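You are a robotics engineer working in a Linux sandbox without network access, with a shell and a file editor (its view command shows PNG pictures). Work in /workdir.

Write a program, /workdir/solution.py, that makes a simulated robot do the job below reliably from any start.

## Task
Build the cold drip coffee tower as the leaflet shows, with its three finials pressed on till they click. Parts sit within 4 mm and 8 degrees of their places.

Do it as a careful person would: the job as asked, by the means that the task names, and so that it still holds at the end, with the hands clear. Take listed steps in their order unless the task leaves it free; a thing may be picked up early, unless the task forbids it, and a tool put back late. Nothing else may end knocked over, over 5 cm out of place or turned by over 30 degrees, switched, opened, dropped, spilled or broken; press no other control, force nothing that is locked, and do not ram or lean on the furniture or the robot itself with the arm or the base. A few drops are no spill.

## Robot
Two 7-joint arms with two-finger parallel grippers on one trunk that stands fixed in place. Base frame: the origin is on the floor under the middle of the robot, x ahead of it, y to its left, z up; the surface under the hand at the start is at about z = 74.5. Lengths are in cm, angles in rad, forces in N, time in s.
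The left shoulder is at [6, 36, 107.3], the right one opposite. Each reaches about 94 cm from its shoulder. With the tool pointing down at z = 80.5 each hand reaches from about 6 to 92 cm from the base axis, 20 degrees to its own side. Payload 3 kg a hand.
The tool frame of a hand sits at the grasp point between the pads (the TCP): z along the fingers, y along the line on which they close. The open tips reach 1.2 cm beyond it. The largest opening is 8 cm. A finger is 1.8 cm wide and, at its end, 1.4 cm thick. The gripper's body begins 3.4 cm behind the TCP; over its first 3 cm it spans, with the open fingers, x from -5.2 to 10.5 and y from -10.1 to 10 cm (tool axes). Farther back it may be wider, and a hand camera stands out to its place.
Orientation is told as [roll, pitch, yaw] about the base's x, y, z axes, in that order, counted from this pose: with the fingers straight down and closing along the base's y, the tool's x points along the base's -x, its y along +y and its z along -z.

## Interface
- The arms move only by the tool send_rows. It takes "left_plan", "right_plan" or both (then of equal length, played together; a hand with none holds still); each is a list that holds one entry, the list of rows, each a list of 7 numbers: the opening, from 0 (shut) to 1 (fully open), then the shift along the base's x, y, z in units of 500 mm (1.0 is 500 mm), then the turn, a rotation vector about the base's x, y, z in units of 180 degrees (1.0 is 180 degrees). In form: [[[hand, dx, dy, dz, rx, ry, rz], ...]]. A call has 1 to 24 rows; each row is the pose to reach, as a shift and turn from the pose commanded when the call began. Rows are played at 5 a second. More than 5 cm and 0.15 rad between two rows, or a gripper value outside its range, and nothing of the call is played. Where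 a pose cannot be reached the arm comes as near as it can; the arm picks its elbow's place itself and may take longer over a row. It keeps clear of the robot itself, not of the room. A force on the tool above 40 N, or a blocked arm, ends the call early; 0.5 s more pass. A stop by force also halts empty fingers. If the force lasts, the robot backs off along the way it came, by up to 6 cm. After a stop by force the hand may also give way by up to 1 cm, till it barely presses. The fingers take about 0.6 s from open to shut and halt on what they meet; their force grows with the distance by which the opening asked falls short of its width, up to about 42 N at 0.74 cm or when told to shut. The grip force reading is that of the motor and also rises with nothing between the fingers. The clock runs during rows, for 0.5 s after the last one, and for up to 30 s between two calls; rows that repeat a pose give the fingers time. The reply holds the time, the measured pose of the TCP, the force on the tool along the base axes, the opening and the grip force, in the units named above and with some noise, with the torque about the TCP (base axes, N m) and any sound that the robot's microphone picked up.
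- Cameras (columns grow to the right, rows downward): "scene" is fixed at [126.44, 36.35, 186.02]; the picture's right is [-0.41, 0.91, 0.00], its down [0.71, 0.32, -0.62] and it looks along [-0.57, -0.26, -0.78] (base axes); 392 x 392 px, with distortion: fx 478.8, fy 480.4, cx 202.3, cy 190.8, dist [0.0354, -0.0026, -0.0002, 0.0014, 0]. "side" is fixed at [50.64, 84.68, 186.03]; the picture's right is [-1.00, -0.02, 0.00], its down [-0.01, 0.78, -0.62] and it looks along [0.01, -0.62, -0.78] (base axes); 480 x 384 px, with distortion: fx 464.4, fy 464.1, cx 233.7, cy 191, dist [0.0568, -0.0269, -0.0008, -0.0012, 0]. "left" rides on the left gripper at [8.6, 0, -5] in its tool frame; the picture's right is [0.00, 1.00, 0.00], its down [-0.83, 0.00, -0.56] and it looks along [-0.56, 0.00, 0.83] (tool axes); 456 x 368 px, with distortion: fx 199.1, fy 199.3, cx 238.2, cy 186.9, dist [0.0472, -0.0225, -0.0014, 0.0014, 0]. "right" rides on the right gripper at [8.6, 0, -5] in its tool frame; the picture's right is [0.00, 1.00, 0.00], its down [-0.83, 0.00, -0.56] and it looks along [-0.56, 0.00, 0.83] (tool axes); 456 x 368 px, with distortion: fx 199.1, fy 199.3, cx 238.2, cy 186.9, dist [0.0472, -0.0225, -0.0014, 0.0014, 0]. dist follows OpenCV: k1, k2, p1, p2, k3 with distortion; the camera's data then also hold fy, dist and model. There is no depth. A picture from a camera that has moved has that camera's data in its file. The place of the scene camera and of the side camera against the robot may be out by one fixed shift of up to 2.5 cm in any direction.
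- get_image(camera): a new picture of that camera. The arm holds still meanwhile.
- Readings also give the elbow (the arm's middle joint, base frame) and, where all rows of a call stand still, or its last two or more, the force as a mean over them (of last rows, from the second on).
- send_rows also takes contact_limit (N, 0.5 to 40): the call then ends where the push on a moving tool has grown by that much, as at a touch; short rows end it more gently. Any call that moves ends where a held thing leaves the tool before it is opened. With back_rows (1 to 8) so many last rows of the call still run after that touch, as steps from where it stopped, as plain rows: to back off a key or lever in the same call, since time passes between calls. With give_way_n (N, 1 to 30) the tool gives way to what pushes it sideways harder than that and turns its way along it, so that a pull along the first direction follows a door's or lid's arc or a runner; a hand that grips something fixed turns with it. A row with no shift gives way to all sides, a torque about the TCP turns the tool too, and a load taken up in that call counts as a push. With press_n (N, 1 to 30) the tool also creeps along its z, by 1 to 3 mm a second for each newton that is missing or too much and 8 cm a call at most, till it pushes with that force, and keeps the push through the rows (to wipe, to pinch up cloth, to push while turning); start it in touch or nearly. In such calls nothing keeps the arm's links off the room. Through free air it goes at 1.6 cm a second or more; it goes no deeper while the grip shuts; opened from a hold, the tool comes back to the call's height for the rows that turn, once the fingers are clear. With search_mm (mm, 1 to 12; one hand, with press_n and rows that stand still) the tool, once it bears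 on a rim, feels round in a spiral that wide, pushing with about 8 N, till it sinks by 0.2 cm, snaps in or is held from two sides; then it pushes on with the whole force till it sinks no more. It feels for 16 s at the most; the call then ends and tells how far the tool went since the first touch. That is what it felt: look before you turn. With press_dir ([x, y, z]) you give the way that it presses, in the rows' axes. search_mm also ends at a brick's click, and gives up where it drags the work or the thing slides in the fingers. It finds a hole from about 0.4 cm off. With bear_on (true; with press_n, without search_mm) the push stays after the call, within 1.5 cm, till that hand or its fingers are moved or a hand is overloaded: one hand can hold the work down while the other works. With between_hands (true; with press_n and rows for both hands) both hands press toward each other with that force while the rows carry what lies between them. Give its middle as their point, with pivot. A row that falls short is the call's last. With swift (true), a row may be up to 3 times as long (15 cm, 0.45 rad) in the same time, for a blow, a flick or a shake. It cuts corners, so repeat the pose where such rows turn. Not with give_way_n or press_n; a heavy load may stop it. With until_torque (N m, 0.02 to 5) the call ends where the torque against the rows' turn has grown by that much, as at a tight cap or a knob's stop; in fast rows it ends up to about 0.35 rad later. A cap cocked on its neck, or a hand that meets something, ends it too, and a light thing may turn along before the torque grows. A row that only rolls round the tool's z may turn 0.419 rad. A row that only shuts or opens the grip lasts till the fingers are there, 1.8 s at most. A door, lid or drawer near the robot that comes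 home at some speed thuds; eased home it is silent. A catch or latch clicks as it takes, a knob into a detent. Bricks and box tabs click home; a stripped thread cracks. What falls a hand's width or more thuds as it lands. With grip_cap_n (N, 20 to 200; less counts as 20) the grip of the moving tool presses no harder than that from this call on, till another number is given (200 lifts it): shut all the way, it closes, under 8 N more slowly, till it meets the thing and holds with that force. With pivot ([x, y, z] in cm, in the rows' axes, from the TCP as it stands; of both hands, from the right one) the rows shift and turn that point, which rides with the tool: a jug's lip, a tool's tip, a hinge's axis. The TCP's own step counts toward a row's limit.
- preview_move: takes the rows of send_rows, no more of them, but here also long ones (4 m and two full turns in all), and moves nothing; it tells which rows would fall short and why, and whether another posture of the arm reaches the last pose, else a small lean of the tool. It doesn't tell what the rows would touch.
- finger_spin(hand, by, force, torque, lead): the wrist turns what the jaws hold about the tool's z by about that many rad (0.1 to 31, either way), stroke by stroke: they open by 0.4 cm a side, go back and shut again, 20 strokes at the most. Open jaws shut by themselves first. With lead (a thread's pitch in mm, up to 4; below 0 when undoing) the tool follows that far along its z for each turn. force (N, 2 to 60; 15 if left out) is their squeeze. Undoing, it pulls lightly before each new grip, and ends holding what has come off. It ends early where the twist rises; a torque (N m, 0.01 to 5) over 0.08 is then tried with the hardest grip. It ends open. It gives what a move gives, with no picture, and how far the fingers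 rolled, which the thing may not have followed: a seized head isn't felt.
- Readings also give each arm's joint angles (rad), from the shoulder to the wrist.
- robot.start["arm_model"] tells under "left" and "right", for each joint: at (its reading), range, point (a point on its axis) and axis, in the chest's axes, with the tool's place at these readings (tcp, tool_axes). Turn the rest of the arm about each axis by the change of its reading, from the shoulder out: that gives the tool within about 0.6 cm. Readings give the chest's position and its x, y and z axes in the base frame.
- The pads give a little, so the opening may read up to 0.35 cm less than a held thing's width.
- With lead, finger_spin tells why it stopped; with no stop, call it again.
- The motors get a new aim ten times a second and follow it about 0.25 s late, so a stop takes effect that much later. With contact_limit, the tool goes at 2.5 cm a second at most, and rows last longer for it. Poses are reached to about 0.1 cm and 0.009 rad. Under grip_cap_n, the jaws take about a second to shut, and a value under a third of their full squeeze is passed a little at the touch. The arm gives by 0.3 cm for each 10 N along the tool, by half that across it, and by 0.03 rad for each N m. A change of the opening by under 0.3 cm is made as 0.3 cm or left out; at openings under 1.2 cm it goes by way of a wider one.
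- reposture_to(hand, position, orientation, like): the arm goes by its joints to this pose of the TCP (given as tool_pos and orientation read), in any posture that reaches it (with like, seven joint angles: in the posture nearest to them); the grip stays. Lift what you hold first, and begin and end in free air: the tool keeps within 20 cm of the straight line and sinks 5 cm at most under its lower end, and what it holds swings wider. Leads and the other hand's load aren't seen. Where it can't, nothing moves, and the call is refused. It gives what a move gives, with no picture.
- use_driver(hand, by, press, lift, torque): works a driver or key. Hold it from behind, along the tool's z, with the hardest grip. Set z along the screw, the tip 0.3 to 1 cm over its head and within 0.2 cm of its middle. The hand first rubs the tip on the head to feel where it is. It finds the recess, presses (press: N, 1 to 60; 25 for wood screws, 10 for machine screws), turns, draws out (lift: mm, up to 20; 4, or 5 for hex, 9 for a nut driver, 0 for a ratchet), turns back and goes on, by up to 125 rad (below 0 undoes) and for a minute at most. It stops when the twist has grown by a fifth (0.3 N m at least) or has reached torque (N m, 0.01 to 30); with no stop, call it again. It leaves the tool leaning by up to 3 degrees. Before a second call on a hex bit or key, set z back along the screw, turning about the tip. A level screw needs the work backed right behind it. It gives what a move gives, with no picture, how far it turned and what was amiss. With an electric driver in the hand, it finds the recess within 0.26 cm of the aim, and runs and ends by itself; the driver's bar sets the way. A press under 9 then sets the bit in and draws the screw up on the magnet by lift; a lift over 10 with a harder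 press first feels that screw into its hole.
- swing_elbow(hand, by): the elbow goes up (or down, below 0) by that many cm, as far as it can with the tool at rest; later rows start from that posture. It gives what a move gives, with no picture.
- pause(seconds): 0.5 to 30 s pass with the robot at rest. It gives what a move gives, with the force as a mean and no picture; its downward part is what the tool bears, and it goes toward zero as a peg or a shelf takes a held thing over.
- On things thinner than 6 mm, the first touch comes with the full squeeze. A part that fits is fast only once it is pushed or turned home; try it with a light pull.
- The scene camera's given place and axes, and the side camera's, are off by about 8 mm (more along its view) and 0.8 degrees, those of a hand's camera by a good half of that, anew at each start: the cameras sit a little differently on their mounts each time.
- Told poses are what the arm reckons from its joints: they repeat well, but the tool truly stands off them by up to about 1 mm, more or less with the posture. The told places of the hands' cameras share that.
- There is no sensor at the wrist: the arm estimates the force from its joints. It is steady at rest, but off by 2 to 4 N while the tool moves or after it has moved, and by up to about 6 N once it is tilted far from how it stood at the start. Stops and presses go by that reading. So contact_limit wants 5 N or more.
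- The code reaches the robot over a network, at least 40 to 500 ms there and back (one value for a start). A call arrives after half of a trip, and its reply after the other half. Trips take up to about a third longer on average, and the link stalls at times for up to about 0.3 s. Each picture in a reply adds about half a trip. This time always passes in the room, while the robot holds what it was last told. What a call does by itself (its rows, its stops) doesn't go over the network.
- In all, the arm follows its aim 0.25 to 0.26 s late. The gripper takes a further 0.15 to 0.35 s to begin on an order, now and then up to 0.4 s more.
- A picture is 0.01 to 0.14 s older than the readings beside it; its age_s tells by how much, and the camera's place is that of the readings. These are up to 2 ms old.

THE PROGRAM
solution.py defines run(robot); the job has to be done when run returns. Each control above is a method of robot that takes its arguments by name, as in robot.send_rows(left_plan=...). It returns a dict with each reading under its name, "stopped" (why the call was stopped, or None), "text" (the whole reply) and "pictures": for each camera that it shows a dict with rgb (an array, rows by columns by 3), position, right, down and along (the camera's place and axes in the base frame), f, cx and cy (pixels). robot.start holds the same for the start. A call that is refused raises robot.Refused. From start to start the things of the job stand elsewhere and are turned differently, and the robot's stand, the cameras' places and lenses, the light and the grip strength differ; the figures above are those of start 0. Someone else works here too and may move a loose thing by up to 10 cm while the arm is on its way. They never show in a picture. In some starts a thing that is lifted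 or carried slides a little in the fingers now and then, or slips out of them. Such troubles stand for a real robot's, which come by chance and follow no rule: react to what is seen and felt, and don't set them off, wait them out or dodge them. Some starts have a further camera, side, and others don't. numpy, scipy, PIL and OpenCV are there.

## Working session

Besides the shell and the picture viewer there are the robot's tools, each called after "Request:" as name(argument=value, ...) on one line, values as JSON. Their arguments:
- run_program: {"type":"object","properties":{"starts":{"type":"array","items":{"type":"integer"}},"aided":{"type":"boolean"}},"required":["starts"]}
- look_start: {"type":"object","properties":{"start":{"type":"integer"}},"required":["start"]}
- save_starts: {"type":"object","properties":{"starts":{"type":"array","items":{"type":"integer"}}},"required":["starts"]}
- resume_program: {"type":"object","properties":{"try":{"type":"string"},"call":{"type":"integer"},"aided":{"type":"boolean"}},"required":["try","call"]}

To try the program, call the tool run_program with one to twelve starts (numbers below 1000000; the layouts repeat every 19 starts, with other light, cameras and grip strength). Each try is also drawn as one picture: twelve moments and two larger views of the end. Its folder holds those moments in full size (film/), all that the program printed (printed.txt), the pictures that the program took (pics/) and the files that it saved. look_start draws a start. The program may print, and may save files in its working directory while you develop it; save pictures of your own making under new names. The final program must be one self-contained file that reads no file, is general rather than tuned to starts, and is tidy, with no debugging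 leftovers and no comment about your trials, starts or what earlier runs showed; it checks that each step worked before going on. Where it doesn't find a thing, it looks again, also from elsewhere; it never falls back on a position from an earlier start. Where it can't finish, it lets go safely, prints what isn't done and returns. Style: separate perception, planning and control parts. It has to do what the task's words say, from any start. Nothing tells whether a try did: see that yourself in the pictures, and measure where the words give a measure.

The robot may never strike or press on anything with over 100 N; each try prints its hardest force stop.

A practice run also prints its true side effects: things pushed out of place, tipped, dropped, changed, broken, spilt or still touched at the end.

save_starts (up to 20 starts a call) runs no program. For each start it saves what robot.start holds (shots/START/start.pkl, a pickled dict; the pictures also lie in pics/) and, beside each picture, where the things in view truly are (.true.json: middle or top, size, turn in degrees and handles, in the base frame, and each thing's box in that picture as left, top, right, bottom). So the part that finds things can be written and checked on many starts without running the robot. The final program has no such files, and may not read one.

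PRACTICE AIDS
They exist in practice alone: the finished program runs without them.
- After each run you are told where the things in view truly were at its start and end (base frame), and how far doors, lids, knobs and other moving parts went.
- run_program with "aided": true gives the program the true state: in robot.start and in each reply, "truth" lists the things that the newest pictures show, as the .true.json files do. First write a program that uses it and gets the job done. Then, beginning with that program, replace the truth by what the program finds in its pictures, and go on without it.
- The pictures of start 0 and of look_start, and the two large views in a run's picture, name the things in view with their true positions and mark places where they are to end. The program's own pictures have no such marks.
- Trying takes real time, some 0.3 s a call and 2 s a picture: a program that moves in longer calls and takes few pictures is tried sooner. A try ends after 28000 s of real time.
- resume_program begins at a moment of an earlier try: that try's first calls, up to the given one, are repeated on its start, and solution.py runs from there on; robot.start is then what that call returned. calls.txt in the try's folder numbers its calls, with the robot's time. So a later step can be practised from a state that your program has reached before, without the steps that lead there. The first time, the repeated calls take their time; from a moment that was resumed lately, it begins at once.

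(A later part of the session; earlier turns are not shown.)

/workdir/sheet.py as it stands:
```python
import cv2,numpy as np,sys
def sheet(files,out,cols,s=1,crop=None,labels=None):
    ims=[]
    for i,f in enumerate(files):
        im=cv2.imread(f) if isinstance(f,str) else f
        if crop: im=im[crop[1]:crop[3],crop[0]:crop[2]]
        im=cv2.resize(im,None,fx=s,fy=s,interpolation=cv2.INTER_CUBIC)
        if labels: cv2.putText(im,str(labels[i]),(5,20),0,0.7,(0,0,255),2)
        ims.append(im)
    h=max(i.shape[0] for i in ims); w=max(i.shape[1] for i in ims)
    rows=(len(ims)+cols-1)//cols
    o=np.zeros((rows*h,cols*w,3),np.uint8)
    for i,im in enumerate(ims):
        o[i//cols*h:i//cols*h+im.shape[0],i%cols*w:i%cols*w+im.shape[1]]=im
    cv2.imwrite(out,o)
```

```bash
cd /workdir && cat src/e_col.py src/f_find.py
```

```text
# ---- Colours -------------------------------------------------------------------------

# Each material is a few bell curves over brightness, red against green and green against
# blue (all logarithmic): material, weight, three means, three spreads, three correlations.
TONES = np.array([
    (TABLE, 0.10, 4.46, 0.368, 0.355, 0.212, 0.071, 0.075, -0.69, -0.61, 0.91),
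    (TABLE, 0.31, 4.67, 0.363, 0.392, 0.134, 0.042, 0.064, -0.57, -0.27, 0.75),
    (TABLE, 0.68, 4.80, 0.329, 0.344, 0.099, 0.040, 0.049, -0.49, -0.28, 0.80),
    (TABLE, 2.91, 5.00, 0.291, 0.353, 0.096, 0.044, 0.057, -0.83, -0.53, 0.80),
    (MAT, 0.14, 4.87, 0.216, 0.342, 0.190, 0.055, 0.056, -0.75, -0.73, 0.76),
    (MAT, 1.86, 5.16, 0.149, 0.307, 0.093, 0.025, 0.031, -0.85, -0.81, 0.80),
    (BOARD, 0.16, 4.33, 0.501, 0.428, 0.163, 0.044, 0.060, -0.43, -0.16, 0.74),
    (BOARD, 0.35, 4.51, 0.438, 0.353, 0.131, 0.059, 0.065, -0.52, -0.41, 0.91),
    (BOARD, 0.49, 4.81, 0.308, 0.232, 0.159, 0.070, 0.053, -0.87, -0.76, 0.93),
    (DARK, 0.70, 3.32, 0.712, 0.661, 0.186, 0.072, 0.132, -0.70, 0.48, -0.30),
    (DARK, 0.30, 3.98, 0.507, 0.615, 0.360, 0.115, 0.264, -0.90, -0.60, 0.65),
    (LIGHT, 0.49, 4.28, 0.478, 0.722, 0.207, 0.039, 0.084, -0.80, -0.84, 0.80),
    (LIGHT, 0.21, 4.74, 0.365, 0.551, 0.235, 0.084, 0.110, -0.95, -0.91, 0.94),
    (BRASS, 0.15, 3.88, 0.573, 1.366, 0.182, 0.080, 0.146, -0.81, 0.01, -0.08),
    (BRASS, 0.15, 4.26, 0.436, 0.863, 0.320, 0.095, 0.261, -0.87, -0.58, 0.47),
    (BRASS, 0.27, 4.65, 0.316, 0.813, 0.268, 0.085, 0.224, -0.92, -0.67, 0.74),
    (BRASS, 0.13, 5.24, 0.111, 0.459, 0.171, 0.067, 0.236, -0.88, -0.81, 0.76),
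    (GLASS, 0.08, 4.84, 0.154, 0.399, 0.259, 0.062, 0.126, -0.72, 0.60, -0.37),
    (GLASS, 0.50, 4.89, 0.089, 0.239, 0.100, 0.032, 0.038, -0.23, 0.15, 0.66),
    (GLASS, 0.43, 5.04, 0.061, 0.181, 0.155, 0.025, 0.059, -0.70, -0.88, 0.78),
    (WHITE, 0.17, 5.24, 0.095, 0.184, 0.180, 0.041, 0.072, -0.88, -0.84, 0.91),
    (WHITE, 0.83, 5.46, 0.040, 0.101, 0.057, 0.024, 0.030, -0.24, -0.13, 0.33),
])
TONE_COVARIANCES = np.array([np.outer(t[5:8], t[5:8]) * [[1, t[8], t[9]], [t[8], 1, t[10]], [t[9], t[10], 1]] for t in TONES])
CAST_SPREAD = np.diag([0.12, 0.03, 0.04]) ** 2  # how exposure and white balance vary between pictures


def tone_shares(tones, slack):
    """How far each bell curve, widened by the slack, accounts for each pixel's tone."""
    covariances = TONE_COVARIANCES + slack
    precisions = np.linalg.inv(covariances)
    means = TONES[:, 2:5] - TONES[:, 2:5].mean(0)
    tones = (tones - TONES[:, 2:5].mean(0)).astype(np.float32)
    pulls = np.einsum("kij,kj->ki", precisions, means)
    levels = np.log(TONES[:, 1]) - 0.5 * np.linalg.slogdet(covariances)[1] - 0.5 * (pulls * means).sum(1)
    terms = np.c_[(tones[:, :, None] * tones[:, None]).reshape(-1, 9), tones]
    exponents = terms @ np.c_[-0.5 * precisions.reshape(-1, 9), pulls].T.astype(np.float32) + levels.astype(np.float32)
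    densities = np.exp(np.maximum(exponents, -30))
    return densities / (densities.sum(1, keepdims=True) + 0.3), precisions


def colour_image(view, table_z):
    """For each pixel, the likelihood (0 to 255) of each material."""
    if view.colours is None:
        red, green, blue = np.moveaxis(np.log(cv2.GaussianBlur(view.rgb.astype(np.float32), (0, 0), 0.6) + 10), -1, 0)
        tones = np.dstack([(red + green + blue) / 3, red - green, green - blue])
        pixels = lattice(np.arange(4, view.size[0], 6), np.arange(4, view.size[1], 6)).reshape(-1, 2)
        rays = view.rays(pixels)
        hits = view.eye + rays * (table_z - view.eye[2]) / np.minimum(rays[:, 2:], -0.01)
        chosen = view.shows(pixels) & (hits[:, 0] > 22) & (hits[:, 0] < 105) & (np.abs(hits[:, 1]) < 65)
        few, cast = tones[pixels[chosen, 1], pixels[chosen, 0]], np.zeros(3)
        trusted = np.isin(TONES[:, 0], (TABLE, MAT, BOARD))
        for slack in (1, 0.5, 0.25, 0.1, 0.05, 0, 0, 0):
            shares, precisions = tone_shares(few - cast, slack * CAST_SPREAD)
            shares = shares * np.where(trusted, 0.02, 0.002)
            cast = np.linalg.solve(np.einsum("k,kij->ij", shares.sum(0), precisions) + np.linalg.inv(CAST_SPREAD),
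                                   np.einsum("kij,kj->i", precisions, shares.T @ few - shares.sum(0)[:, None] * TONES[:, 2:5]))
        shares, _ = tone_shares(tones.reshape(-1, 3) - cast, 0.02 * CAST_SPREAD)
        materials = shares @ (255 * (TONES[:, :1] == np.arange(SHADE))).astype(np.float32)
        view.colours = materials.astype(np.uint8).reshape(*tones.shape[:2], SHADE)
    return view.colours


class Evidence:
    """The colours in some views, less those that the known things and the floor account for."""

    def __init__(self, views, bench, known=()):
        self.views, self.images = views, {}
        for view in views:
            colours = colour_image(view, bench.height)
            old = np.zeros(colours.shape, bool)
            for thing in known:
                for points, materials in thing.patches():
                    old[..., materials] |= self.silhouette(view, points)[..., None]
            if known:
                table = np.concatenate([np.linspace(a, b, 12) for a, b in zip(bench.outline, np.roll(bench.outline, -1, 0))])
                old[~self.silhouette(view, np.c_[table, np.full(len(table), bench.height)], -2), BOARD:] = True
            self.images[view] = np.dstack([colours * ~old, 255 - (colours * old).sum(2, dtype=np.uint8)])

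    @staticmethod
    def silhouette(view, points, grow=2):
        """The pixels within the convex hull of some points."""
        local = to_local(view.pose, points)
        local[:, 2] = np.maximum(local[:, 2], 0.05)
        hull = cv2.convexHull((local[:, :2] / local[:, 2:]).astype(np.float32))[:, 0]
        _, hull = cv2.intersectConvexConvex(hull, np.float32([[-1.4, -1.2], [1.4, -1.2], [1.4, 1.2], [-1.4, 1.2]])) if len(hull) > 2 else (0, None)
        mask = np.zeros(view.rgb.shape[:2], np.uint8)
        if hull is not None:
            rim = np.concatenate([np.linspace(a, b, 6) for a, b in zip(hull[:, 0], np.roll(hull[:, 0], -1, 0))])
            pixels = view.project(to_world(view.pose, np.c_[rim, np.ones(len(rim))])).round().astype(np.int32)
            cv2.fillPoly(mask, [pixels], 1)
            cv2.polylines(mask, [pixels], True, int(grow > 0), 2 * abs(grow))
        return mask > 0

    def at(self, points):
        """The likelihood (0 to 1) of each material at points in space, as a mean over the views."""
        points = points.astype(np.float32)
        total = np.zeros(points.shape[:-1] + (SHADE + 1,), np.float32)
        for view, image in self.images.items():
            pixels = view.project(points)
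            shows = view.shows(pixels)
            nearness = np.minimum(30 / np.linalg.norm(points[shows] - view.eye.astype(np.float32), axis=-1), 1.3) ** 2
            total[shows] += sample(image, pixels[shows]) * nearness[:, None]
        return total[..., :SHADE] / (total[..., SHADE:] + 60)


# ---- Finding the table, the mats, the leaflet and the parts ----------------------------

RANDOM = np.random.default_rng(0)


def evolve(score, population, spread, rounds=8, keep=16, children=16):
    """A random search for the parameters with the highest score."""
    for k in range(rounds + 1):
        values = score(population)
        order = np.argsort(-values)[:keep]
        best, value = population[order[0]], values[order[0]]
        offspring = np.repeat(population[order], children, 0)
        population = np.r_[population[order], offspring + RANDOM.normal(size=offspring.shape) * spread * 0.72 ** k]
    return best, float(value)


def flat_poses(parameters, height):
    """Poses on a level surface from x, y and yaw."""
    return make_pose(parameters[..., :3] * [1, 1, 0] + UP * height, turn(parameters[..., 2:3] * UP))


def find_table(evidence, height):
    grid = lattice(np.arange(10.0, 125), np.arange(-95.0, 96), [height])[:, :, 0]
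    colours = evidence.at(grid)
    wood = ndimage.binary_opening(colours[..., TABLE] + colours[..., MAT] + colours[..., BOARD] > 0.55, iterations=2)
    labels, _ = ndimage.label(ndimage.binary_dilation(wood, iterations=2))
    top = wood & (labels == 1 + np.argmax(np.bincount(labels.ravel())[1:]))
    return cv2.convexHull(grid[top][:, :2].astype(np.float32))[:, 0].astype(float)


def find_mats(evidence, bench):
    step, (low, high) = 0.3, (bench.outline.min(0), bench.outline.max(0))
    grid = lattice(np.arange(low[0], high[0], step), np.arange(low[1], high[1], step), [bench.height + MAT_HEIGHT])[:, :, 0]
    colours = evidence.at(grid)
    contrast = colours[..., MAT] - colours[..., TABLE]
    labels, count = ndimage.label(ndimage.binary_opening((contrast > 0.2) & (bench.inset(grid) > 0), iterations=2))
    side = np.c_[np.ones(30), np.linspace(-0.95, 0.95, 30)]
    rim = np.r_[side, -side, side[:, ::-1], -side[:, ::-1]]

    def score(boxes):
        def band(grow):
            local = np.pad(rim * boxes[:, None, 3:] + grow * np.trunc(rim), ((0, 0), (0, 0), (0, 1)))
            return sample(contrast, (to_world(flat_poses(boxes, 0), local)[..., 1::-1] - low[::-1]) / step).mean(1)
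        return band(-0.25) + band(-1.0) - band(0.25) - band(1.0)

    mats = []
    for label in np.flatnonzero(np.bincount(labels.ravel())[1:] * step ** 2 > 120) + 1:
        centre, size, angle = cv2.minAreaRect(grid[labels == label][:, :2].astype(np.float32))
        start = np.array([[*centre, np.radians(angle), size[0] / 2, size[1] / 2]])
        box, _ = evolve(score, start, [0.6, 0.6, 0.04, 0.6, 0.6], rounds=12)
        section = [(-box[3], -1), (box[3], -1), (box[3], MAT_HEIGHT), (-box[3], MAT_HEIGHT)]
        mats.append(Prism(flat_poses(box, bench.height), section, box[4]))
    return mats


def find_leaflet(evidence, bench):
    """The leaflet is a white board that leans back from a front edge on the table."""
    board = np.r_[lattice(np.arange(3.0, 24, 4), np.arange(-18.0, 19, 6)).reshape(-1, 2),
                  lattice([0.8], np.arange(-20.0, 21, 2))[0], lattice(np.arange(2.0, 20, 2), [-20.2, 20.2]).reshape(-1, 2)]
    board = np.c_[0.5 * board[:, 0], board[:, 1], 0.7 + 0.866 * board[:, 0]]
    beside = np.r_[lattice([-1.0], np.arange(-22.0, 23, 2), [0]).reshape(-1, 3),
                   lattice(np.arange(0.0, 8), [-22.0, 22.0], [0]).reshape(-1, 3)]

    def score(places):
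        poses = flat_poses(places, bench.height)
        on, off = (evidence.at(to_world(poses, points)) for points in (board, beside))
        return (on[..., WHITE] - on[..., TABLE]).mean(1) + 0.6 * (off[..., TABLE] - off[..., WHITE]).mean(1)

    places = lattice(np.arange(45.0, 105, 3), np.arange(-48.0, 49, 6), np.arange(-0.8, 0.9, 0.2)).reshape(-1, 3)
    place, value = evolve(score, places, [1.5, 3, 0.08], keep=8, children=8)
    return [Prism(flat_poses(place, bench.height), LEAFLET_SECTION, LEAFLET_HALF_WIDTH + 0.5)] if value > 0.55 else []


class ColourSpace:
    """The materials that the views show at each point of a block of space."""

    def __init__(self, evidence, bench, low, high, step):
        self.low, self.step = np.array(low, float), step
        self.grid = lattice(*[np.arange(a, b, step, dtype=np.float32) for a, b in zip(low, high)])
        self.values = np.stack([evidence.at(layer) for layer in np.moveaxis(self.grid, 2, 0)], 2)
        self.values[bench.inset(self.grid[:, :, 0]) < -1] = 0

    def erase(self, thing, margin):
        """Takes away what a known thing explains."""
        first = np.maximum((thing.centre - thing.reach - margin - self.low) // self.step, 0).astype(int)
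        block = tuple(slice(a, a + int(2 * (thing.reach + margin) / self.step) + 2) for a in first)
        self.values[block][thing.distance(self.grid[block]) < margin] = 0

    def at(self, points, materials):
        cells = np.clip(((points - self.low) / self.step + 0.5).astype(int), 0, np.array(self.values.shape[:3]) - 1)
        return self.values[cells[..., 0], cells[..., 1], cells[..., 2], materials]

    def seeds(self, kind, count):
        """The places that look most like the middle of a part of this kind."""
        width = np.clip(kind.radius * 0.4, 0.4, 3.0) / self.step
        likeness = self.values[..., kind.colour] - 0.5 * (self.values[..., TABLE] + self.values[..., MAT])
        likeness = ndimage.gaussian_filter(likeness, (width, width, min(width, 0.3 * kind.height / self.step)), mode="nearest")
        best, layer = likeness.max(2), likeness.argmax(2)
        peaks = np.argwhere((best == ndimage.maximum_filter(best, int(2 * max(kind.radius, 1.5) / self.step) | 1)) & (best > 0.08))
        peaks = peaks[np.argsort(-best[tuple(peaks.T)])[:count]]
        return [self.grid[i, j, layer[i, j]].astype(float) for i, j in peaks]


def pose_from(kind, centre, axis):
    axes = swing(UP, unit(axis))
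    return make_pose(centre - axes @ kind.middle, axes)


def guesses(kind, seed, space, bench):
    """Poses near a seed in which the part stands, lies or leans and fills the space of its colours."""
    chosen = RANDOM.permutation(np.flatnonzero(kind.colours < SHADE))[:110]
    core = kind.skin[chosen] - min(0.3, kind.height / 4) * kind.normals[chosen]
    shell = (kind.skin + 1.3 * kind.normals)[RANDOM.permutation(len(kind.skin))[:90]]

    def poses(rows):
        axis = unit(rows[..., 3:])
        lift = bench.floor(rows[..., :3]) + kind.rest_height(axis) + rows[..., 2]
        return pose_from(kind, rows[..., :3] * [1, 1, 0] + lift[..., None] * UP, axis)

    def score(rows):
        placed = poses(rows)
        within, around = to_world(placed, core), to_world(placed, shell)
        value = space.at(within, kind.colours[chosen]) - 0.3 * (space.at(within, TABLE) + space.at(within, MAT))
        above = around[..., 2] > bench.height + 0.3
        beside = (space.at(around, kind.colour) * above).sum(1) / (above.sum(1) + 1)
        return value.mean(1) - 0.6 * beside - 0.02 * np.abs(rows[:, 2]) - (rows[:, 2] < -1.1) - (rows[:, 2] > 3)

    found = []
    for lean, wobble in ((0, 0), (0.6, 0.12), (np.pi / 2, 0.12))[:1 if kind in (BASE, HOLDER) else 3]:
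        count = 500 if lean else 150
        axes = np.sin(lean) * heading(RANDOM.uniform(0, 2 * np.pi, count)) + np.cos(lean) * UP
        places = seed[:2] + RANDOM.normal(size=(count, 2)) * 0.3 * kind.radius
        places += axes[:, :2] * RANDOM.uniform(-0.35, 0.35, (count, 1)) * kind.height
        population = np.c_[places, RANDOM.uniform(0, 1.2, count), axes]
        row, value = evolve(score, population, [0.5, 0.5, 0.4, wobble, wobble, wobble], rounds=6, keep=10, children=12)
        found.append((value, poses(row)))
    top = max(value for value, _ in found)
    return [pose for value, pose in found if value > max(0.1, top - 0.15)]


def best_views(centre, views, count):
    """The nearest views that show a place."""
    shown = [view for view in views if view.shows(view.project(centre[None]))[0]]
    return sorted(shown, key=lambda view: np.linalg.norm(view.eye - centre))[:count]


def colour_match(part, views, evidence, things):
    """How far the part shows in its own colours, and its main colour ends at its outline."""
    kind, hits, spills = part.kind, np.zeros((SHADE, 2)), [np.zeros(5)]
    chosen = np.flatnonzero(kind.colours < SHADE)[::max(1, len(kind.skin) // 250)]
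    colours = kind.colours[chosen]
    points, normals = to_world(part.pose, kind.skin[chosen]), kind.normals[chosen] @ part.pose[:3, :3].T
    for view in views:
        image, pixels = evidence.images[view], view.project(points)
        shows = view.shows(pixels) & ((unit(view.eye - points) * normals).sum(1) > 0.3)
        shows[shows] = ~hidden(points[shows], view.eye, [part, *things, *load_of(view)])
        values = sample(image, pixels[shows]) / 255
        matches = values[np.arange(len(values)), colours[shows]] + 0.3 * (1 - values[:, SHADE])
        np.add.at(hits, colours[shows], np.c_[matches, np.ones(len(values))])
        hull = cv2.convexHull(view.project(to_world(part.pose, kind.skin + 0.5 * kind.normals)).astype(np.float32))[:, 0]
        rim = np.concatenate([np.linspace(a, b, 1 + int(np.linalg.norm(a - b)), False) for a, b in zip(hull, np.roll(hull, -1, 0))])
        rim += 1.5 * unit(rim - rim.mean(0))
        spills.append(sample(image, rim[view.shows(rim)])[:, kind.colour] / 255)
    weights = np.sqrt(hits[:, 1])
    match = (hits[:, 0] / (hits[:, 1] + 1e-6)) @ weights / (weights.sum() + 1e-6)
    return float(match * (1 - np.concatenate(spills).mean()) ** 2)


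def with_best_spin(kind, pose, evidence):
    """Turns the base or a deck about its axis to where its three pins or holes show."""
    spins = pose @ make_pose(axes=turn(np.outer(np.arange(0, 2 * np.pi / 3, 0.02), UP)))
    colours = evidence.at(to_world(spins, PIN_PLACES + UP * (kind.height - (0.6 if kind is BASE else 0))))
    return spins[np.argmin(ndimage.uniform_filter1d(colours[..., BOARD].sum(1), 5, mode="wrap"))]


def variants(kind, pose):
    """A guess, and the other poses that fill about the same space."""
    centre, axis = Part(kind, pose).centre, pose[:3, 2]
    if kind is FINIAL:
        axes = [UP, -UP, *heading(np.arange(6) * np.pi / 3)]
    elif axis[2] < 0.6 and not kind.keyed:
        axes = [axis, -axis]
    else:
        return [pose]
    return [pose_from(kind, centre, other) for other in axes]


def rests(part, bench, things):
    """Whether the part bears on the table, a mat or another thing, and doesn't sink into them."""
    skin = to_world(part.pose, part.kind.skin)
    gap = min([(skin[:, 2] - bench.height).min()] + [thing.distance(skin).min() for thing in bench.mats + things])
    return -0.8 < gap < (1.6 if part.kind is DECK else 0.6)


def examine(kind, pose, evidence, bench, things):
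    """Fits a guess to the views and scores it by edges and colours."""
    views = best_views(Part(kind, pose).centre, evidence.views, 5)
    if len(views) < 2:
        return Part(kind, pose)
    if kind.keyed:
        pose = with_best_spin(kind, pose, evidence)
    pose, edges = fit_pose(kind, pose, views, things, spring(0.6, 0.01 if kind in (BASE, HOLDER) else 0.15, 0.1))
    part = Part(kind, pose)
    part.score = float(np.sqrt(edges * colour_match(part, views, evidence, things))) * (1 if rests(part, bench, things) else 0.75)
    return part


def clash(part, thing):
    """Whether the two cannot both be there."""
    def overlap(a, b):
        return (b.distance(to_world(a.pose, a.kind.skin)) < -0.25).mean() > 0.12

    if np.linalg.norm(part.centre - thing.centre) > part.reach + thing.reach:
        return False
    if not isinstance(thing, Part):
        return overlap(part, thing)
    twin = thing.kind is part.kind and np.linalg.norm(part.centre - thing.centre) < 1.2
    return twin or overlap(part, thing) or overlap(thing, part)


def best_set(candidates, wanted):
    """The candidates that fit together and have the highest score in all."""
    sets = [[]]
    for part in sorted(candidates, key=lambda part: -part.score):
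        clashes = {other for other in set(itertools.chain(*sets)) if clash(part, other)}
        sets += [chosen + [part] for chosen in sets
                 if not clashes.intersection(chosen) and sum(other.kind is part.kind for other in chosen) < wanted[part.kind]]
        sets = sorted(sets, key=lambda chosen: -sum(other.score - LEAST_SCORE for other in chosen))[:200]
    return sets[0]


def find_parts(wanted, views, bench, known, low, high, height=15):
    """Looks between two corners of the table for parts, given as kinds with counts, beside the known things."""
    found, space = [], None
    for group in SEARCH_ORDER:
        kinds, things, candidates = [kind for kind in group if wanted.get(kind)], known + found, []
        if not kinds:
            continue
        evidence = Evidence(views, bench, things)
        if space is None or (found and found[-1].kind in (BASE, DECK)):
            space = ColourSpace(evidence, bench, [*low, bench.height + 0.4], [*high, bench.height + height], 0.6)
        for thing in things:
            space.erase(thing, 0.4 if isinstance(thing, Part) else 1.5)
        for kind in kinds:
            for seed in space.seeds(kind, wanted[kind] + 3):
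                poses = guesses(kind, seed, space, bench)
                poses = [other for pose in poses[:1 if kind is FINIAL else 3] for other in variants(kind, pose)]
                candidates += [examine(kind, pose, evidence, bench, things) for pose in poses]
        if DBG: DBG(candidates)
        found += best_set([part for part in candidates if part.score > LEAST_SCORE
                           and not any(clash(part, other) for other in things)], wanted)
    return found


LEAST_SCORE = 0.35
SEARCH_ORDER = [(BASE, DECK), (SHORT_POST, LONG_POST, HOLDER), (CARAFE, GROUNDS_GLASS, FLASK), (STONE, LID), (FINIAL,)]
CONTENTS = {BASE: 1, DECK: 2, SHORT_POST: 3, LONG_POST: 3, CARAFE: 1, GROUNDS_GLASS: 1, FLASK: 1, STONE: 1, LID: 1, FINIAL: 3}


def survey_bench(views, height):
    bench = Bench(height)
    evidence = Evidence(views, bench)
    bench.outline = find_table(evidence, height)
    bench.mats, bench.fixtures = find_mats(evidence, bench), find_leaflet(evidence, bench)
    found = find_parts({**CONTENTS, HOLDER: 2}, views, bench, bench.things(), bench.outline.min(0), bench.outline.max(0))
    bench.parts = [part for part in found if part.kind is not HOLDER]
    bench.fixtures += [part for part in found if part.kind is HOLDER]
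    return bench
```

```bash
cd /workdir && cat src/h_kin.py && cat dev.py lay.py explib.py && cat solution.py
```

```text
# ======================================================================================
# Planning
# ======================================================================================

# ---- Kinematics ----------------------------------------------------------------------

EASY_POSTURE = np.array([0.2, 0.0, 0.0, 2.1, 0.0, 1.15, -0.8])


class Chain:
    """The joints of one arm. All methods work on many postures at once."""

    def __init__(self, model, chest):
        self.zero = np.array(model["at"], float)
        self.limits = np.array(model["range"], float).T + [[0.06], [-0.06]]
        self.points = to_world(chest, np.array(model["point"], float))
        self.axes = unit(model["axis"]) @ chest[:3, :3].T
        self.tool = chest @ make_pose(model["tcp"], Rotation.from_matrix(np.transpose(model["tool_axes"])).as_matrix())
        self.crosses = np.cross(np.eye(3), self.axes[:, None])
        self.shoulder = self.points[1]

    def forward(self, joints):
        """The points and axes of the joints, and the tool's pose."""
        angles = (joints - self.zero)[..., None, None]
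        turns = np.eye(3) + np.sin(angles) * self.crosses + (1 - np.cos(angles)) * (self.crosses @ self.crosses)
        links = make_pose(self.points - (turns @ self.points[..., None])[..., 0], turns)
        for k in range(1, 7):
            links[:, k] = links[:, k - 1] @ links[:, k]
        points = (links[..., :3, :3] @ self.points[..., None])[..., 0] + links[..., :3, 3]
        return points, (links[..., :3, :3] @ self.axes[..., None])[..., 0], links[:, 6] @ self.tool

    def solve(self, targets, joints, steps, ease=0.0):
        """Postures that reach the targets from the given ones, and whether they do."""
        for step in range(steps + 1):
            points, axes, tools = self.forward(joints)
            error = np.c_[(targets[:, :3, 3] - tools[:, :3, 3]) / 30,
                          rotvec(targets[:, :3, :3] @ tools[:, :3, :3].transpose(0, 2, 1))]
            if step == steps:
                return joints, np.linalg.norm(error, axis=1) < 0.012
            columns = np.concatenate([np.cross(axes, tools[:, None, :3, 3] - points) / 30, axes], 2)
            drift = (ease if step < steps - 3 else 0) * (EASY_POSTURE - joints) * [1, 0, 1, 0, 0.3, 0, 0]
            error = error - (columns * drift[..., None]).sum(1)
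            change = drift + (columns @ np.linalg.solve(columns.transpose(0, 2, 1) @ columns + 2e-3 * np.eye(6), error[..., None]))[..., 0]
            joints = np.clip(joints + change / np.maximum(1, np.abs(change).max(1, keepdims=True) / 0.5), *self.limits)

    def reach(self, targets):
        """Postures with the elbow up for targets anywhere, and whether they get there."""
        joints = np.tile(EASY_POSTURE, (len(targets), 1))
        _, axes, tools = self.forward(joints[:1])
        bearings = [np.arctan2(*(poses[:, 1::-1, 3] - self.shoulder[1::-1]).T) for poses in (targets, tools)]
        joints[:, 0] += (bearings[0] - bearings[1]) * axes[0, 0, 2]
        _, axes, tools = self.forward(joints)
        joints[:, 6] += twist_between(tools, targets) * np.sign(axes[0, 6] @ tools[0, :3, 2])
        return self.solve(targets, np.clip(joints, *self.limits), 14, ease=0.2)

    def follow(self, paths, joints):
        """The postures along paths of equal length, and whether each path can be followed."""
        track, able = [np.tile(joints, (len(paths), 1))], np.ones(len(paths), bool)
        for poses in paths.transpose(1, 0, 2, 3):
            joints, reached = self.solve(poses, track[-1], 3)
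            able &= reached
            track.append(joints)
        return np.stack(track[1:], 1), able

    def strain(self, joints):
        """How near the postures come to a joint's limit, a stretched arm or a straight wrist."""
        margin = np.minimum(joints - self.limits[0], self.limits[1] - joints)
        return (np.maximum(0, 1 - margin / 0.35) ** 2).sum(-1) + np.maximum(0, 1 - (joints[..., 3] - 0.5) / 0.6) ** 2 \
            + np.maximum(0, 1 - joints[..., 5] / 0.5) ** 2 + np.maximum(0, np.abs(joints[..., 4]) - 1.2) ** 2


def twist_between(start, end):
    """The turn about the tool's z that is left when its z has been swung from one pose to the other."""
    swung = swing(start[..., :3, 2], end[..., :3, 2]) @ start[..., :3, :3]
    return np.arctan2((swung[..., 1] * end[..., :3, 0]).sum(-1), (swung[..., 0] * end[..., :3, 0]).sum(-1))


def path_through(start, end, corners=(), laps=0, count=None, turning=(0, -1)):
    """Poses along straight lines through the corners; the tool turns between the two points named."""
    points = np.array([start[:3, 3], *corners, end[:3, 3]])
    twist = twist_between(start, end) + 2 * np.pi * laps
    lean = rotvec(swing(start[:3, 2], end[:3, 2]))
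    lengths = np.r_[0, np.cumsum(np.linalg.norm(np.diff(points, axis=0), axis=1) + 1e-3)]
    turned = np.interp(lengths, lengths[list(turning)], [0, 1])
    efforts = np.maximum(np.diff(lengths) / 4.0, np.diff(turned) * (abs(twist) + np.linalg.norm(lean)) / 0.135)
    marks = np.r_[0, np.cumsum(np.ceil(efforts))]
    rows = np.linspace(0, marks[-1], (count or int(marks[-1])) + 1)[1:]
    shares = np.interp(rows, marks, turned)[:, None]
    positions = np.stack([np.interp(rows, marks, points[:, k]) for k in range(3)], 1)
    return make_pose(positions, turn(shares * lean) @ start[:3, :3] @ turn(shares * twist * UP))


import main as m,pickle,numpy as np,os,cv2
from lay import truth
np.set_printoptions(precision=2,suppress=True,linewidth=170)
STARTS=(1,2,3,5,6,8,9,10,14,15,16,18)
def survey(n,tags=('survey',)):
    L=pickle.load(open(f'/workdir/runs/009_start{n}/log.pkl','rb')); out={}
    f=f'/workdir/cache/m{n}.pkl'; os.makedirs('/workdir/cache',exist_ok=True)
    if not os.path.exists(f):
        pickle.dump({s:m.calibrate([m.View(l['pic']) for l in L if l['side']==s and l['tag']=='survey'],74.5) for s in('left','right')},open(f,'wb'))
    M=pickle.load(open(f,'rb'))
    return {s:[m.View(l['pic'],M[s][0]) for l in L if l['side']==s and l['tag'] in tags] for s in M}
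KINDS={'drip tower base':m.BASE,'drip carafe':m.CARAFE,'short tower post':m.SHORT_POST,'long tower post':m.LONG_POST,'tower deck':m.DECK,'grounds glass':m.GROUNDS_GLASS,'filter stone':m.STONE,'water flask':m.FLASK,'flask lid':m.LID,'finial':m.FINIAL}
def tpart(t):
    k=KINDS[t['name']];y=np.radians(t['yaw']);tl=np.radians(t['tilt'])
    R=m.turn(m.UP*y)@m.turn(m.EX*tl)@m.turn(m.UP*np.pi/2)
    return m.Part(k,m.make_pose(np.array(t['centre'])-R@k.middle,R))
def tparts(T): return [tpart(t) for t in (T['things'] if isinstance(T,dict) else T) if t['name'] in KINDS]
def crop(view,parts,things=(),size=220,focus=None,pad=1.25):
    p=focus or parts[0]; c=view.project(p.centre[None])[0]; r=max(14,p.reach*pad*view.focal[0]/((p.centre-view.eye)@view.pose[:3,2]))
    s=size/(2*r); A=np.array([[s,0,size/2-s*c[0]],[0,s,size/2-s*c[1]]])
    im=cv2.warpAffine(np.ascontiguousarray(view.rgb[...,::-1]),A,(size,size),flags=cv2.INTER_CUBIC)
    for q in parts:
        pts,_=m.visible_contour(q.kind,q.pose,view,[t for t in things if t is not q],spacing=max(0.15,q.reach/22))
        for u in view.project(m.to_world(q.pose,pts)) if len(pts) else []:
            u=A@[*u,1]; cv2.circle(im,(int(u[0]*16),int(u[1]*16)),10,(255,0,255) if q is p else (255,255,0),-1,cv2.LINE_AA,4)
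    return im
def facing(V,p,n):
    o=[v for v in V if v.shows(v.project(p.centre[None]))[0]]
    return sorted(o,key=lambda v:np.linalg.norm(v.eye-p.centre))[:n]
from sheet import sheet

PAL=np.array([[60,90,130],[120,200,200],[160,0,160],[255,0,0],[0,128,255],[0,255,255],[255,255,0],[255,255,255]],'f')
def paint(c): return np.clip(c.astype('f')@PAL/(255 if c.dtype==np.uint8 else 1),0,255).astype('u1')
def report(B,P):
    s=''
    for k in list(m.CONTENTS)+[m.HOLDER]:
        F=[p for p in B.parts+B.fixtures if getattr(p,'kind',0) is k];s+=k.name[:2]+k.name[-1]+':'
        for p in F:
            d=min([np.linalg.norm(p.centre-q.centre) for q in P if q.kind is k]+[99]);tl=np.degrees(np.arccos(p.axis[2]))
            s+=f'{p.score*100:.0f}'+(f'/{d:.1f}' if .25<d<3 or (d>3 and k not in(m.FINIAL,m.HOLDER)) else '')+(f'/t{tl:.0f}' if tl>5 else '')+' '
        if len(F)<m.CONTENTS.get(k,2): s+='MISSING '
    return s
def dbg(C):
    o=[]
    for p in sorted(C,key=lambda p:-p.score):
        if sum(q.kind is p.kind and np.linalg.norm(q.centre-p.centre)<3 for q in o)<1 and sum(q.kind is p.kind for q in o)<5:o.append(p)
    print(' '.join(f'{p.kind.name[:4]}({p.centre[0]:.0f},{p.centre[1]:.0f},{p.centre[2]:.0f} t{np.degrees(np.arccos(p.axis[2])):.0f}){p.score*100:.0f}' for p in o))
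import json,glob,numpy as np
def truth(n):
    T={}
    for f in glob.glob(f'shots/{n}/pics/*.true.json'):
        for t in json.load(open(f))['things']:
            T[(t['name'],tuple(t['centre']))]=t
    return list(T.values())
if __name__=='__main__':
  for n in range(19):
    T=truth(n); s=f'{n:2d} '
    for nm,k in [('drip tower base','B'),('drip carafe','C'),('grounds glass','G'),('filter stone','S'),('water flask','W'),('flask lid','L'),('finial','f')]:
        for t in T:
            if t['name']==nm:
                c=t['centre']; s+=f"{k}({c[0]:.0f},{c[1]:.0f},{c[2]:.1f}"+(f" t{t['tilt']} h{(t['yaw']-90+180)%360-180:.0f}" if t['tilt']>2 else '')+') '
    odd=[(t['name'],t['tilt']) for t in T if t['tilt']>1 and ('post' in t['name'] or 'deck' in t['name'])]
    print(s,odd)
import numpy as np, os, sys, pickle, time, json
from scipy.spatial.transform import Rotation as Rot
R0=np.diag([-1.,1.,-1.])
CAMT=np.array([8.6,0,-5.]); CAMR=np.array([[0,1,0],[-.8272,0,-.562],[-.562,0,.8272]]).T
def rpy(o): return Rot.from_euler('xyz',o).as_matrix()@R0
def ypr(yaw,pitch=0,roll=0): return rpy(np.radians([roll,pitch,yaw]))
def campose(p,along,down):
    along=np.array(along,float);along/=np.linalg.norm(along)
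    down=np.array(down,float);down-=along*(down@along);down/=np.linalg.norm(down)
    Rc=np.array([np.cross(down,along),down,along]).T
    R=Rc@CAMR.T
    return np.array(p)-R@CAMT,R
def look(target,dist,yaw,pitch=0,up=0.0,roll=0):
    R=ypr(yaw,pitch,roll); Rc=R@CAMR
    d=Rc@np.array([0,-up,1.]); d/=np.linalg.norm(d)
    return np.array(target)-d*dist-R@CAMT,R
LOG=[]
def save(): pickle.dump(LOG,open('log.pkl','wb'))
class H:
    def __init__(s,robot,side):
        s.r=robot; s.side=side; s.last=robot.start; s.open=robot.start[side+'_finger_gap']/8.01; s.open=min(1,s.open); s.verbose=False
        s.p,s.R=s.pose()
    def pose(s):
        return np.array(s.last[s.side+'_tool_pos']), rpy(s.last[s.side+'_orientation'])
    def show(s,tag=''):
        l=s.last;k=s.side
        print(k[0],tag,'st',(l['stopped'] or '-')[:75],l[k+'_tool_pos'],l[k+'_orientation'],'cmd',np.round(s.p,2),'F',l[k+'_force'],'gap',l[k+'_finger_gap'],l[k+'_gripper_force'],'t',l['time_s'],l.get('sound',''))
    def go(s,p,R=None,step=4.0,**kw):
        if R is None:R=s.R
        p0,Rr=s.p,s.R; d=np.array(p)-p0; w=Rot.from_matrix(R@Rr.T).as_rotvec()
        n=max(1,int(np.ceil(max(np.linalg.norm(d)/step,np.linalg.norm(w)/0.13))))
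        k=0
        while k<n:
            m=min(23,n-k)
            rows=[[s.open,*(d*(i+1)/n/50),*(w*(i+1)/n/np.pi)] for i in range(m)]
            rows.append(rows[-1])
            s.last=s.r.send_rows(**{s.side+'_plan':[rows]},**kw); k+=m
            if s.last['stopped']: break
        s.p,s.R=np.array(p,float),R
        if s.verbose or s.last['stopped']: s.show()
        if s.last['stopped'] or np.linalg.norm(s.pose()[0]-s.p)>0.5: 
            print('  >>',[x for x in extra(s.last) if not x.startswith('stopped')]); s.p,s.R=s.pose()
    def grip(s,o,**kw):
        s.open=o
        s.last=s.r.send_rows(**{s.side+'_plan':[[[o,0,0,0,0,0,0]]]},**kw)
        if s.verbose: s.show('grip')
    def pic(s,tag='',cam=None):
        r=s.r.get_image(camera=cam or s.side)
        LOG.append(dict(tag=tag,side=cam or s.side,pic=r['pictures'][cam or s.side],truth=r.get('truth'),read={k:v for k,v in s.last.items() if k not in('pictures','truth','text')},cmd=(s.p,s.R)))
        return r
def things(r):
    t=r['truth']; T={}
    for x in (t['things'] if isinstance(t,dict) else t): T.setdefault(x['name'],[]).append(x)
    return T
def extra(r): return [x for x in r['text'].split('\n') if not x.startswith(('left_','right_','chest','time_s','left joints','right joints'))]
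def press(h,n=8,rows=5,**kw):
    h.last=h.r.send_rows(**{h.side+'_plan':[[[h.open,0,0,0,0,0,0]]*rows]},press_n=n,**kw); h.show('press');print('  >>',extra(h.last)); h.p,h.R=h.pose()
import sys; sys.path.insert(0,'/workdir')
from explib import *
def run(robot):
    T=things(robot.start); base=np.array(T['drip tower base'][0]['centre'])
    L=H(robot,'left');R=H(robot,'right')
    L.go((*L.p[:2],110));R.go((*R.p[:2],110))
    R.go((32,-52,112))
    for h,s in((L,1),(R,-1)):
        for x,y,yaw,pitch in[(58,10,0,10),(36,10,0,5),(36,42,0,5),(58,45,0,10),(62,55,-80,0),(70,32,-150,0),(45,50,-70,10),(45,8,60,5),(66,12,50,15)]:
            h.go((x,s*y,108),ypr(s*yaw,pitch)); h.pic('survey')
        for d,yaw,pitch,up in[(24,60,5,0.1),(24,0,20,0),(22,-50,0,0.1),(24,-100,0,0.1),(22,0,-10,0.3)]:
            p,Rm=look(base,d,s*yaw,pitch,up); h.go((*p[:2],max(p[2],h.p[2]) if yaw==60 else p[2]),Rm);h.go(p); h.pic('cal')
        h.go((*h.p[:2],110)); h.go((32,s*52,112),ypr(0)); print(h.last[h.side+'_joint angles'])
    pickle.dump([{k:v for k,v in l.items() if k!='truth'} for l in LOG],open('log.pkl','wb'))
```

View /workdir/start0/pics/000_side.png

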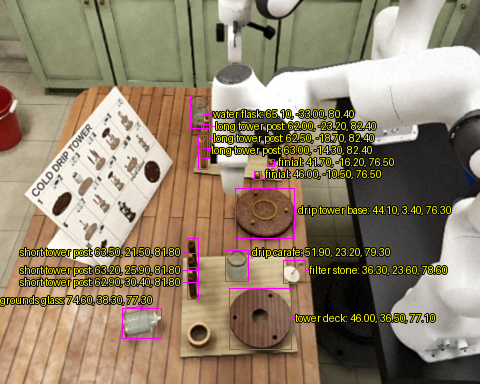

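```bash
cd /workdir && python lay.py && cat sheet.py show.py t14.py && ls runs runs/007_start4 runs/009_start8 && cat runs/007_start4/printed.txt | cut -c1-220 | head -60
```

```text
 0 B(44,3,76.3) C(52,23,79.3) G(75,38,77.3 t90 h14) S(36,24,78.6 t19 h-62) W(65,-33,80.4) L(54,-16,77.0) f(46,-10,76.5) f(42,-16,76.5)  []
 1 B(55,4,76.3) C(62,19,79.0 t20 h89) G(70,56,77.3 t90 h97) S(47,18,78.7 t26 h129) W(74,-35,80.4) L(59,-16,77.0) f(46,-12,76.5) f(45,-20,76.5)  []
 2 B(59,0,76.3) C(65,18,79.3) G(83,31,77.3 t90 h140) S(49,23,79.1) W(76,-43,80.4) L(66,-20,77.0) f(58,-22,76.5) f(60,-14,75.5)  []
 3 B(59,-1,76.3) C(61,14,79.0 t17 h-21) G(75,42,77.7 t47 h8) S(47,23,79.1) W(82,-38,77.5 t90 h2) L(60,-20,77.0) f(53,-14,75.5 t88 h102) f(48,-23,76.5)  []
 4 B(58,6,76.3) C(63,26,79.3) G(69,43,80.1) S(51,25,79.1) W(78,-30,80.4) L(64,-12,77.0) f(58,-19,76.5) f(56,-15,76.5)  []
 5 B(51,10,76.3) C(49,31,79.3) G(77,44,77.3 t90 h-56) S(68,54,78.6 t17 h-29) W(59,-35,80.4) L(56,-11,77.0) f(43,-8,76.5) f(57,-4,75.5 t88 h74)  []
 6 B(57,12,76.3) C(58,30,79.3) G(70,60,77.3 t90 h-107) S(48,30,79.1) W(82,-20,77.5 t90 h9) L(60,-10,77.0) f(52,-8,76.5) f(53,-12,76.5)  []
 7 B(46,11,76.3) C(42,27,79.3) G(57,59,77.3 t90 h-102) S(35,33,79.1) W(63,-32,80.4) L(50,-7,77.0) f(44,-10,76.5) f(36,-14,76.5)  []
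 8 B(38,3,76.3) C(42,24,79.3) G(59,38,77.7 t47 h-95) S(32,24,79.1) W(55,-28,80.4) L(45,-16,77.0) f(28,-18,76.5) f(29,-11,76.5)  []
 9 B(39,1,76.3) C(43,21,79.3) G(61,28,77.3 t90 h-69) S(28,22,78.6 t21 h82) W(48,-25,78.8 t77 h-76) L(46,-18,77.0) f(27,-19,75.5) f(40,-17,76.5)  []
10 B(46,-1,76.3) C(50,17,79.3) G(60,33,79.9) S(38,18,79.1) W(72,-42,77.5 t90 h-17) L(50,-20,77.0) f(48,-13,75.5 t88 h-71) f(39,-21,76.5)  []
11 B(54,6,76.3) C(60,24,79.3) G(68,47,79.9) S(47,27,79.1) W(71,-41,80.4) L(61,-15,77.0) f(39,-16,75.5 t88 h4) f(54,-15,76.5)  []
12 B(42,-4,76.3) C(51,16,79.3) G(60,37,79.9) S(40,17,79.1) W(60,-49,80.4) L(50,-26,77.0) f(31,-24,75.5 t88 h11) f(40,-28,76.5)  []
13 B(61,9,76.3) C(67,25,79.3) G(85,46,77.3 t90 h-170) S(56,27,79.1) W(75,-34,80.4) L(64,-10,77.0) f(57,-8,76.5) f(54,-12,76.5)  []
14 B(44,3,76.3) C(50,27,79.3) G(61,43,80.1) S(41,24,79.1) W(71,-28,77.5 t90 h17) L(50,-16,77.0) f(54,-9,75.5) f(42,-18,76.5)  []
15 B(53,9,76.3) C(56,30,79.3) G(61,55,77.7 t48 h64) S(40,30,79.1) W(63,-35,80.4) L(54,-10,77.0) f(58,-3,75.5 t88 h-100) f(44,-14,76.5)  []
16 B(57,11,76.3) C(63,31,79.3) G(77,47,77.8 t46 h-108) S(47,29,79.1) W(70,-34,80.4) L(66,-11,77.0) f(57,-8,76.5) f(55,-12,76.5)  []
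17 B(58,4,76.3) C(64,23,79.3) G(82,49,77.3 t90 h29) S(52,24,79.1) W(77,-37,80.4) L(64,-16,77.0) f(58,-18,76.5) f(53,-11,76.5)  []
18 B(50,16,76.3) C(51,32,79.3) G(64,48,79.9) S(42,30,78.6 t19 h4) W(76,-29,77.5 t90 h156) L(57,-6,77.0) f(46,5,75.5 t88 h91) f(44,-5,76.5)  []
import cv2,numpy as np,sys
def sheet(files,out,cols,s=1,crop=None,labels=None):
    ims=[]
    for i,f in enumerate(files):
        im=cv2.imread(f) if isinstance(f,str) else f
        if crop: im=im[crop[1]:crop[3],crop[0]:crop[2]]
        im=cv2.resize(im,None,fx=s,fy=s,interpolation=cv2.INTER_CUBIC)
        if labels: cv2.putText(im,str(labels[i]),(5,20),0,0.7,(0,0,255),2)
        ims.append(im)
    h=max(i.shape[0] for i in ims); w=max(i.shape[1] for i in ims)
    rows=(len(ims)+cols-1)//cols
    o=np.zeros((rows*h,cols*w,3),np.uint8)
    for i,im in enumerate(ims):
        o[i//cols*h:i//cols*h+im.shape[0],i%cols*w:i%cols*w+im.shape[1]]=im
    cv2.imwrite(out,o)
import pickle,sys,cv2
from sheet import *
L=pickle.load(open(sys.argv[1]+'/log.pkl','rb'))
idx=eval(sys.argv[2]); cols=int(sys.argv[3]); s=float(sys.argv[4])
crop=eval(sys.argv[5]) if len(sys.argv)>5 else None
sheet([L[i]['pic']['rgb'][...,::-1].copy() for i in idx],'v/a.png',cols,s,crop,[f"{i} {L[i]['tag']}" for i in idx])
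from dev import *
import time,sys
for n in map(int,sys.argv[1:]) if sys.argv[1:] else STARTS:
    S=survey(n);V=S['left']+S['right'];t=time.time();m.DBG=dbg if len(sys.argv)==2 else None
    B=m.survey_bench(V,74.5)
    print(n,'%.0fs'%(time.time()-t),report(B,tparts(truth(n))),'mats',np.array([(x.section[1,0],x.half_width) for x in B.mats]).ravel(),len(B.fixtures),flush=True)
runs:
002_start0
003_start0
004_start0
005_start0
005_start13
006_start17
007_start4
008_start0
009_start1
009_start10
009_start14
009_start15
009_start16
009_start18
009_start2
009_start3
009_start5
009_start6
009_start8
009_start9

runs/007_start4:
calls.txt
film
film.png
log.pkl
pics
printed.txt
solution.py

runs/009_start8:
calls.txt
film
film.png
log.pkl
pics
printed.txt
solution.py
== drip carafe
l grip st - [62.69, 26.02, 80.08] [0.0, 0.0, 0.0] cmd [62.7 26.  80.1] F [-0.7, -0.1, 0.6] gap 5.91 38.5 t 8.6 
l  st stopped in row 5 (left hand): the held thing left the tool; the commanded p [62.7, 26.03, 93.99] [0.0, 0.0, 0.0] cmd [62.7 26.  97. ] F [-0.9, 1.7, 1.6] gap 0.0 27.7 t 10.5 
  >> []
want 81.3
   TRUTH drip carafe [([63.3, 26.2, 79.3], -113.0, 0)]
== short tower post
l grip st - [71.42, 23.43, 85.37] [-0.002, 0.0, 0.0] cmd [71.4 23.4 85.4] F [-0.9, -0.3, 1.1] gap 2.0 37.9 t 29.2 
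l  st stopped in row 1 (left hand): the force on the tool changed by as much as w [52.41, 8.57, 86.58] [-0.002, 0.0, -0.002] cmd [52.38  8.61 85.8 ] F [-1.7, -0.4, 0.6] gap 2.0 38.3 t 37.7 
  >> []
want 86.6
   TRUTH short tower post [([71.2, 32.4, 81.8], -89.0, 0), ([71.3, 27.9, 81.8], -89.0, 0), ([52.4, 8.6, 83.0], -88.0, 0)]
== short tower post
l grip st - [71.33, 27.95, 85.45] [-0.002, 0.0, 0.0] cmd [71.3 27.9 85.4] F [-1.4, -1.5, 2.3] gap 1.92 37.9 t 48.6 
l  st stopped in row 1 (left hand): the force on the tool changed by as much as w [58.23, -0.37, 86.65] [-0.002, 0.0, 0.0] cmd [58.22 -0.39 85.8 ] F [0.2, 0.9, 0.5] gap 1.92 37.7 t 57.3 
  >> []
want 86.6
   TRUTH short tower post [([71.2, 32.4, 81.8], -88.0, 0), ([58.3, -0.4, 83.0], -89.0, 0), ([52.4, 8.6, 83.0], -88.0, 0)]
== short tower post
l grip st - [71.18, 32.42, 85.43] [0.004, -0.003, -0.002] cmd [71.2 32.4 85.4] F [-1.2, 1.4, -0.1] gap 1.94 38.4 t 68.3 
l  st stopped in row 2 (left hand): the force on the tool changed by as much as w [63.07, 9.16, 86.64] [0.004, -0.005, -0.002] cmd [63.1   9.18 85.8 ] F [0.4, 1.0, 1.5] gap 1.92 37.9 t 76.8 
  >> []
want 86.6
   TRUTH short tower post [([63.1, 9.2, 83.0], -88.0, 0), ([58.3, -0.4, 83.0], -89.0, 0), ([52.4, 8.6, 83.0], -88.0, 0)]
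== tower deck
l grip st - [56.78, 43.43, 77.32] [-0.003, -0.002, -0.506] cmd [56.83 43.4  77.3 ] F [-0.7, 0.6, -0.3] gap 5.75 38.0 t 89.6 
l  st stopped in row 2 (left hand): the force on the tool changed by as much as w [57.68, 10.6, 87.79] [-0.003, -0.003, 0.054] cmd [57.65 10.59 87.  ] F [0.0, 2.2, 0.8] gap 5.75 37.7 t 99.0 
  >> []
want 87.8
   TRUTH tower deck [([57.9, 5.8, 87.6], -57.0, 0), ([56.0, -29.9, 77.1], -89.0, 0)]
== grounds glass
l grip st - [69.4, 43.31, 83.02] [0.0, -0.002, -0.004] cmd [69.4 43.3 83. ] F [-0.2, 1.0, -1.1] gap 5.59 37.1 t 111.2 
l  st stopped in row 2 (left hand): the force on the tool changed by as much as w [57.93, 5.75, 92.69] [0.0, -0.002, -0.004] cmd [57.9  5.8 91.9] F [-1.5, 0.1, -0.2] gap 5.59 38.2 t 121.0 
  >> []
want 92.7
   TRUTH grounds glass [([58.0, 5.7, 89.8], -89.0, 0)]
== filter stone
l grip st - [50.87, 25.4, 82.01] [0.002, 0.003, 0.003] cmd [50.9 25.4 82. ] F [-1.7, 0.9, -0.3] gap 1.32 38.2 t 131.6 
l  st stopped in row 2 (left hand): the force on the tool changed by as much as w [57.84, 5.77, 94.96] [0.002, 0.003, 0.001] cmd [57.9  5.8 94.1] F [-1.1, 2.7, -1.1] gap 1.27 37.6 t 141.8 
  >> []
want 94.9
   TRUTH filter stone [([57.9, 5.9, 103.0], -84.0, 0)]
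== long tower post
r grip st - [72.09, -13.22, 87.0] [-0.002, 0.002, 0.0] cmd [ 72.1 -13.3  87. ] F [-0.9, 1.1, 0.0] gap 2.0 38.5 t 161.3 
r  st stopped in row 2 (right hand): the force on the tool changed by as much as  [52.39, 8.7, 99.51] [-0.002, 0.002, 0.0] cmd [52.38  8.61 98.7 ] F [-0.9, 0.5, 2.1] gap 2.0 37.5 t 170.7 
  >> []
want 99.5
   TRUTH long tower post [([52.4, 8.6, 94.9], -88.0, 0), ([72.2, -17.8, 82.4], -89.0, 0), ([72.3, -22.3, 82.4], -89.0, 0)]
== long tower post
r grip st - [72.19, -17.81, 86.95] [-0.002, 0.002, 0.0] cmd [ 72.2 -17.8  87. ] F [-1.1, -0.9, 0.4] gap 2.0 37.9 t 182.4 
r  st stopped in row 2 (right hand): the force on the tool changed by as much as  [58.27, -0.36, 99.43] [-0.002, 0.002, 0.0] cmd [58.22 -0.39 98.7 ] F [-0.8, 0.9, 2.1] gap 2.0 38.0 t 191.3 
  >> []
want 99.5
   TRUTH long tower post [([52.4, 8.6, 94.9], -88.0, 0), ([58.3, -0.3, 95.0], -89.0, 0), ([72.3, -22.3, 82.4], -89.0, 0)]
== long tower post
r grip st - [72.35, -22.3, 87.0] [-0.002, 0.002, 0.0] cmd [ 72.3 -22.3  87. ] F [-0.9, 1.2, 1.3] gap 2.0 37.8 t 202.8 
r  st stopped in row 1 (right hand): the force on the tool changed by as much as  [63.13, 9.18, 99.51] [-0.003, 0.002, 0.0] cmd [63.1   9.18 98.7 ] F [-0.5, -0.2, 2.2] gap 2.0 37.6 t 212.3 
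  >> []
want 99.5
   TRUTH long tower post [([52.4, 8.6, 95.0], -88.0, 0), ([58.3, -0.4, 94.9], -89.0, 0), ([63.1, 9.2, 94.9], -89.0, 0)]
```

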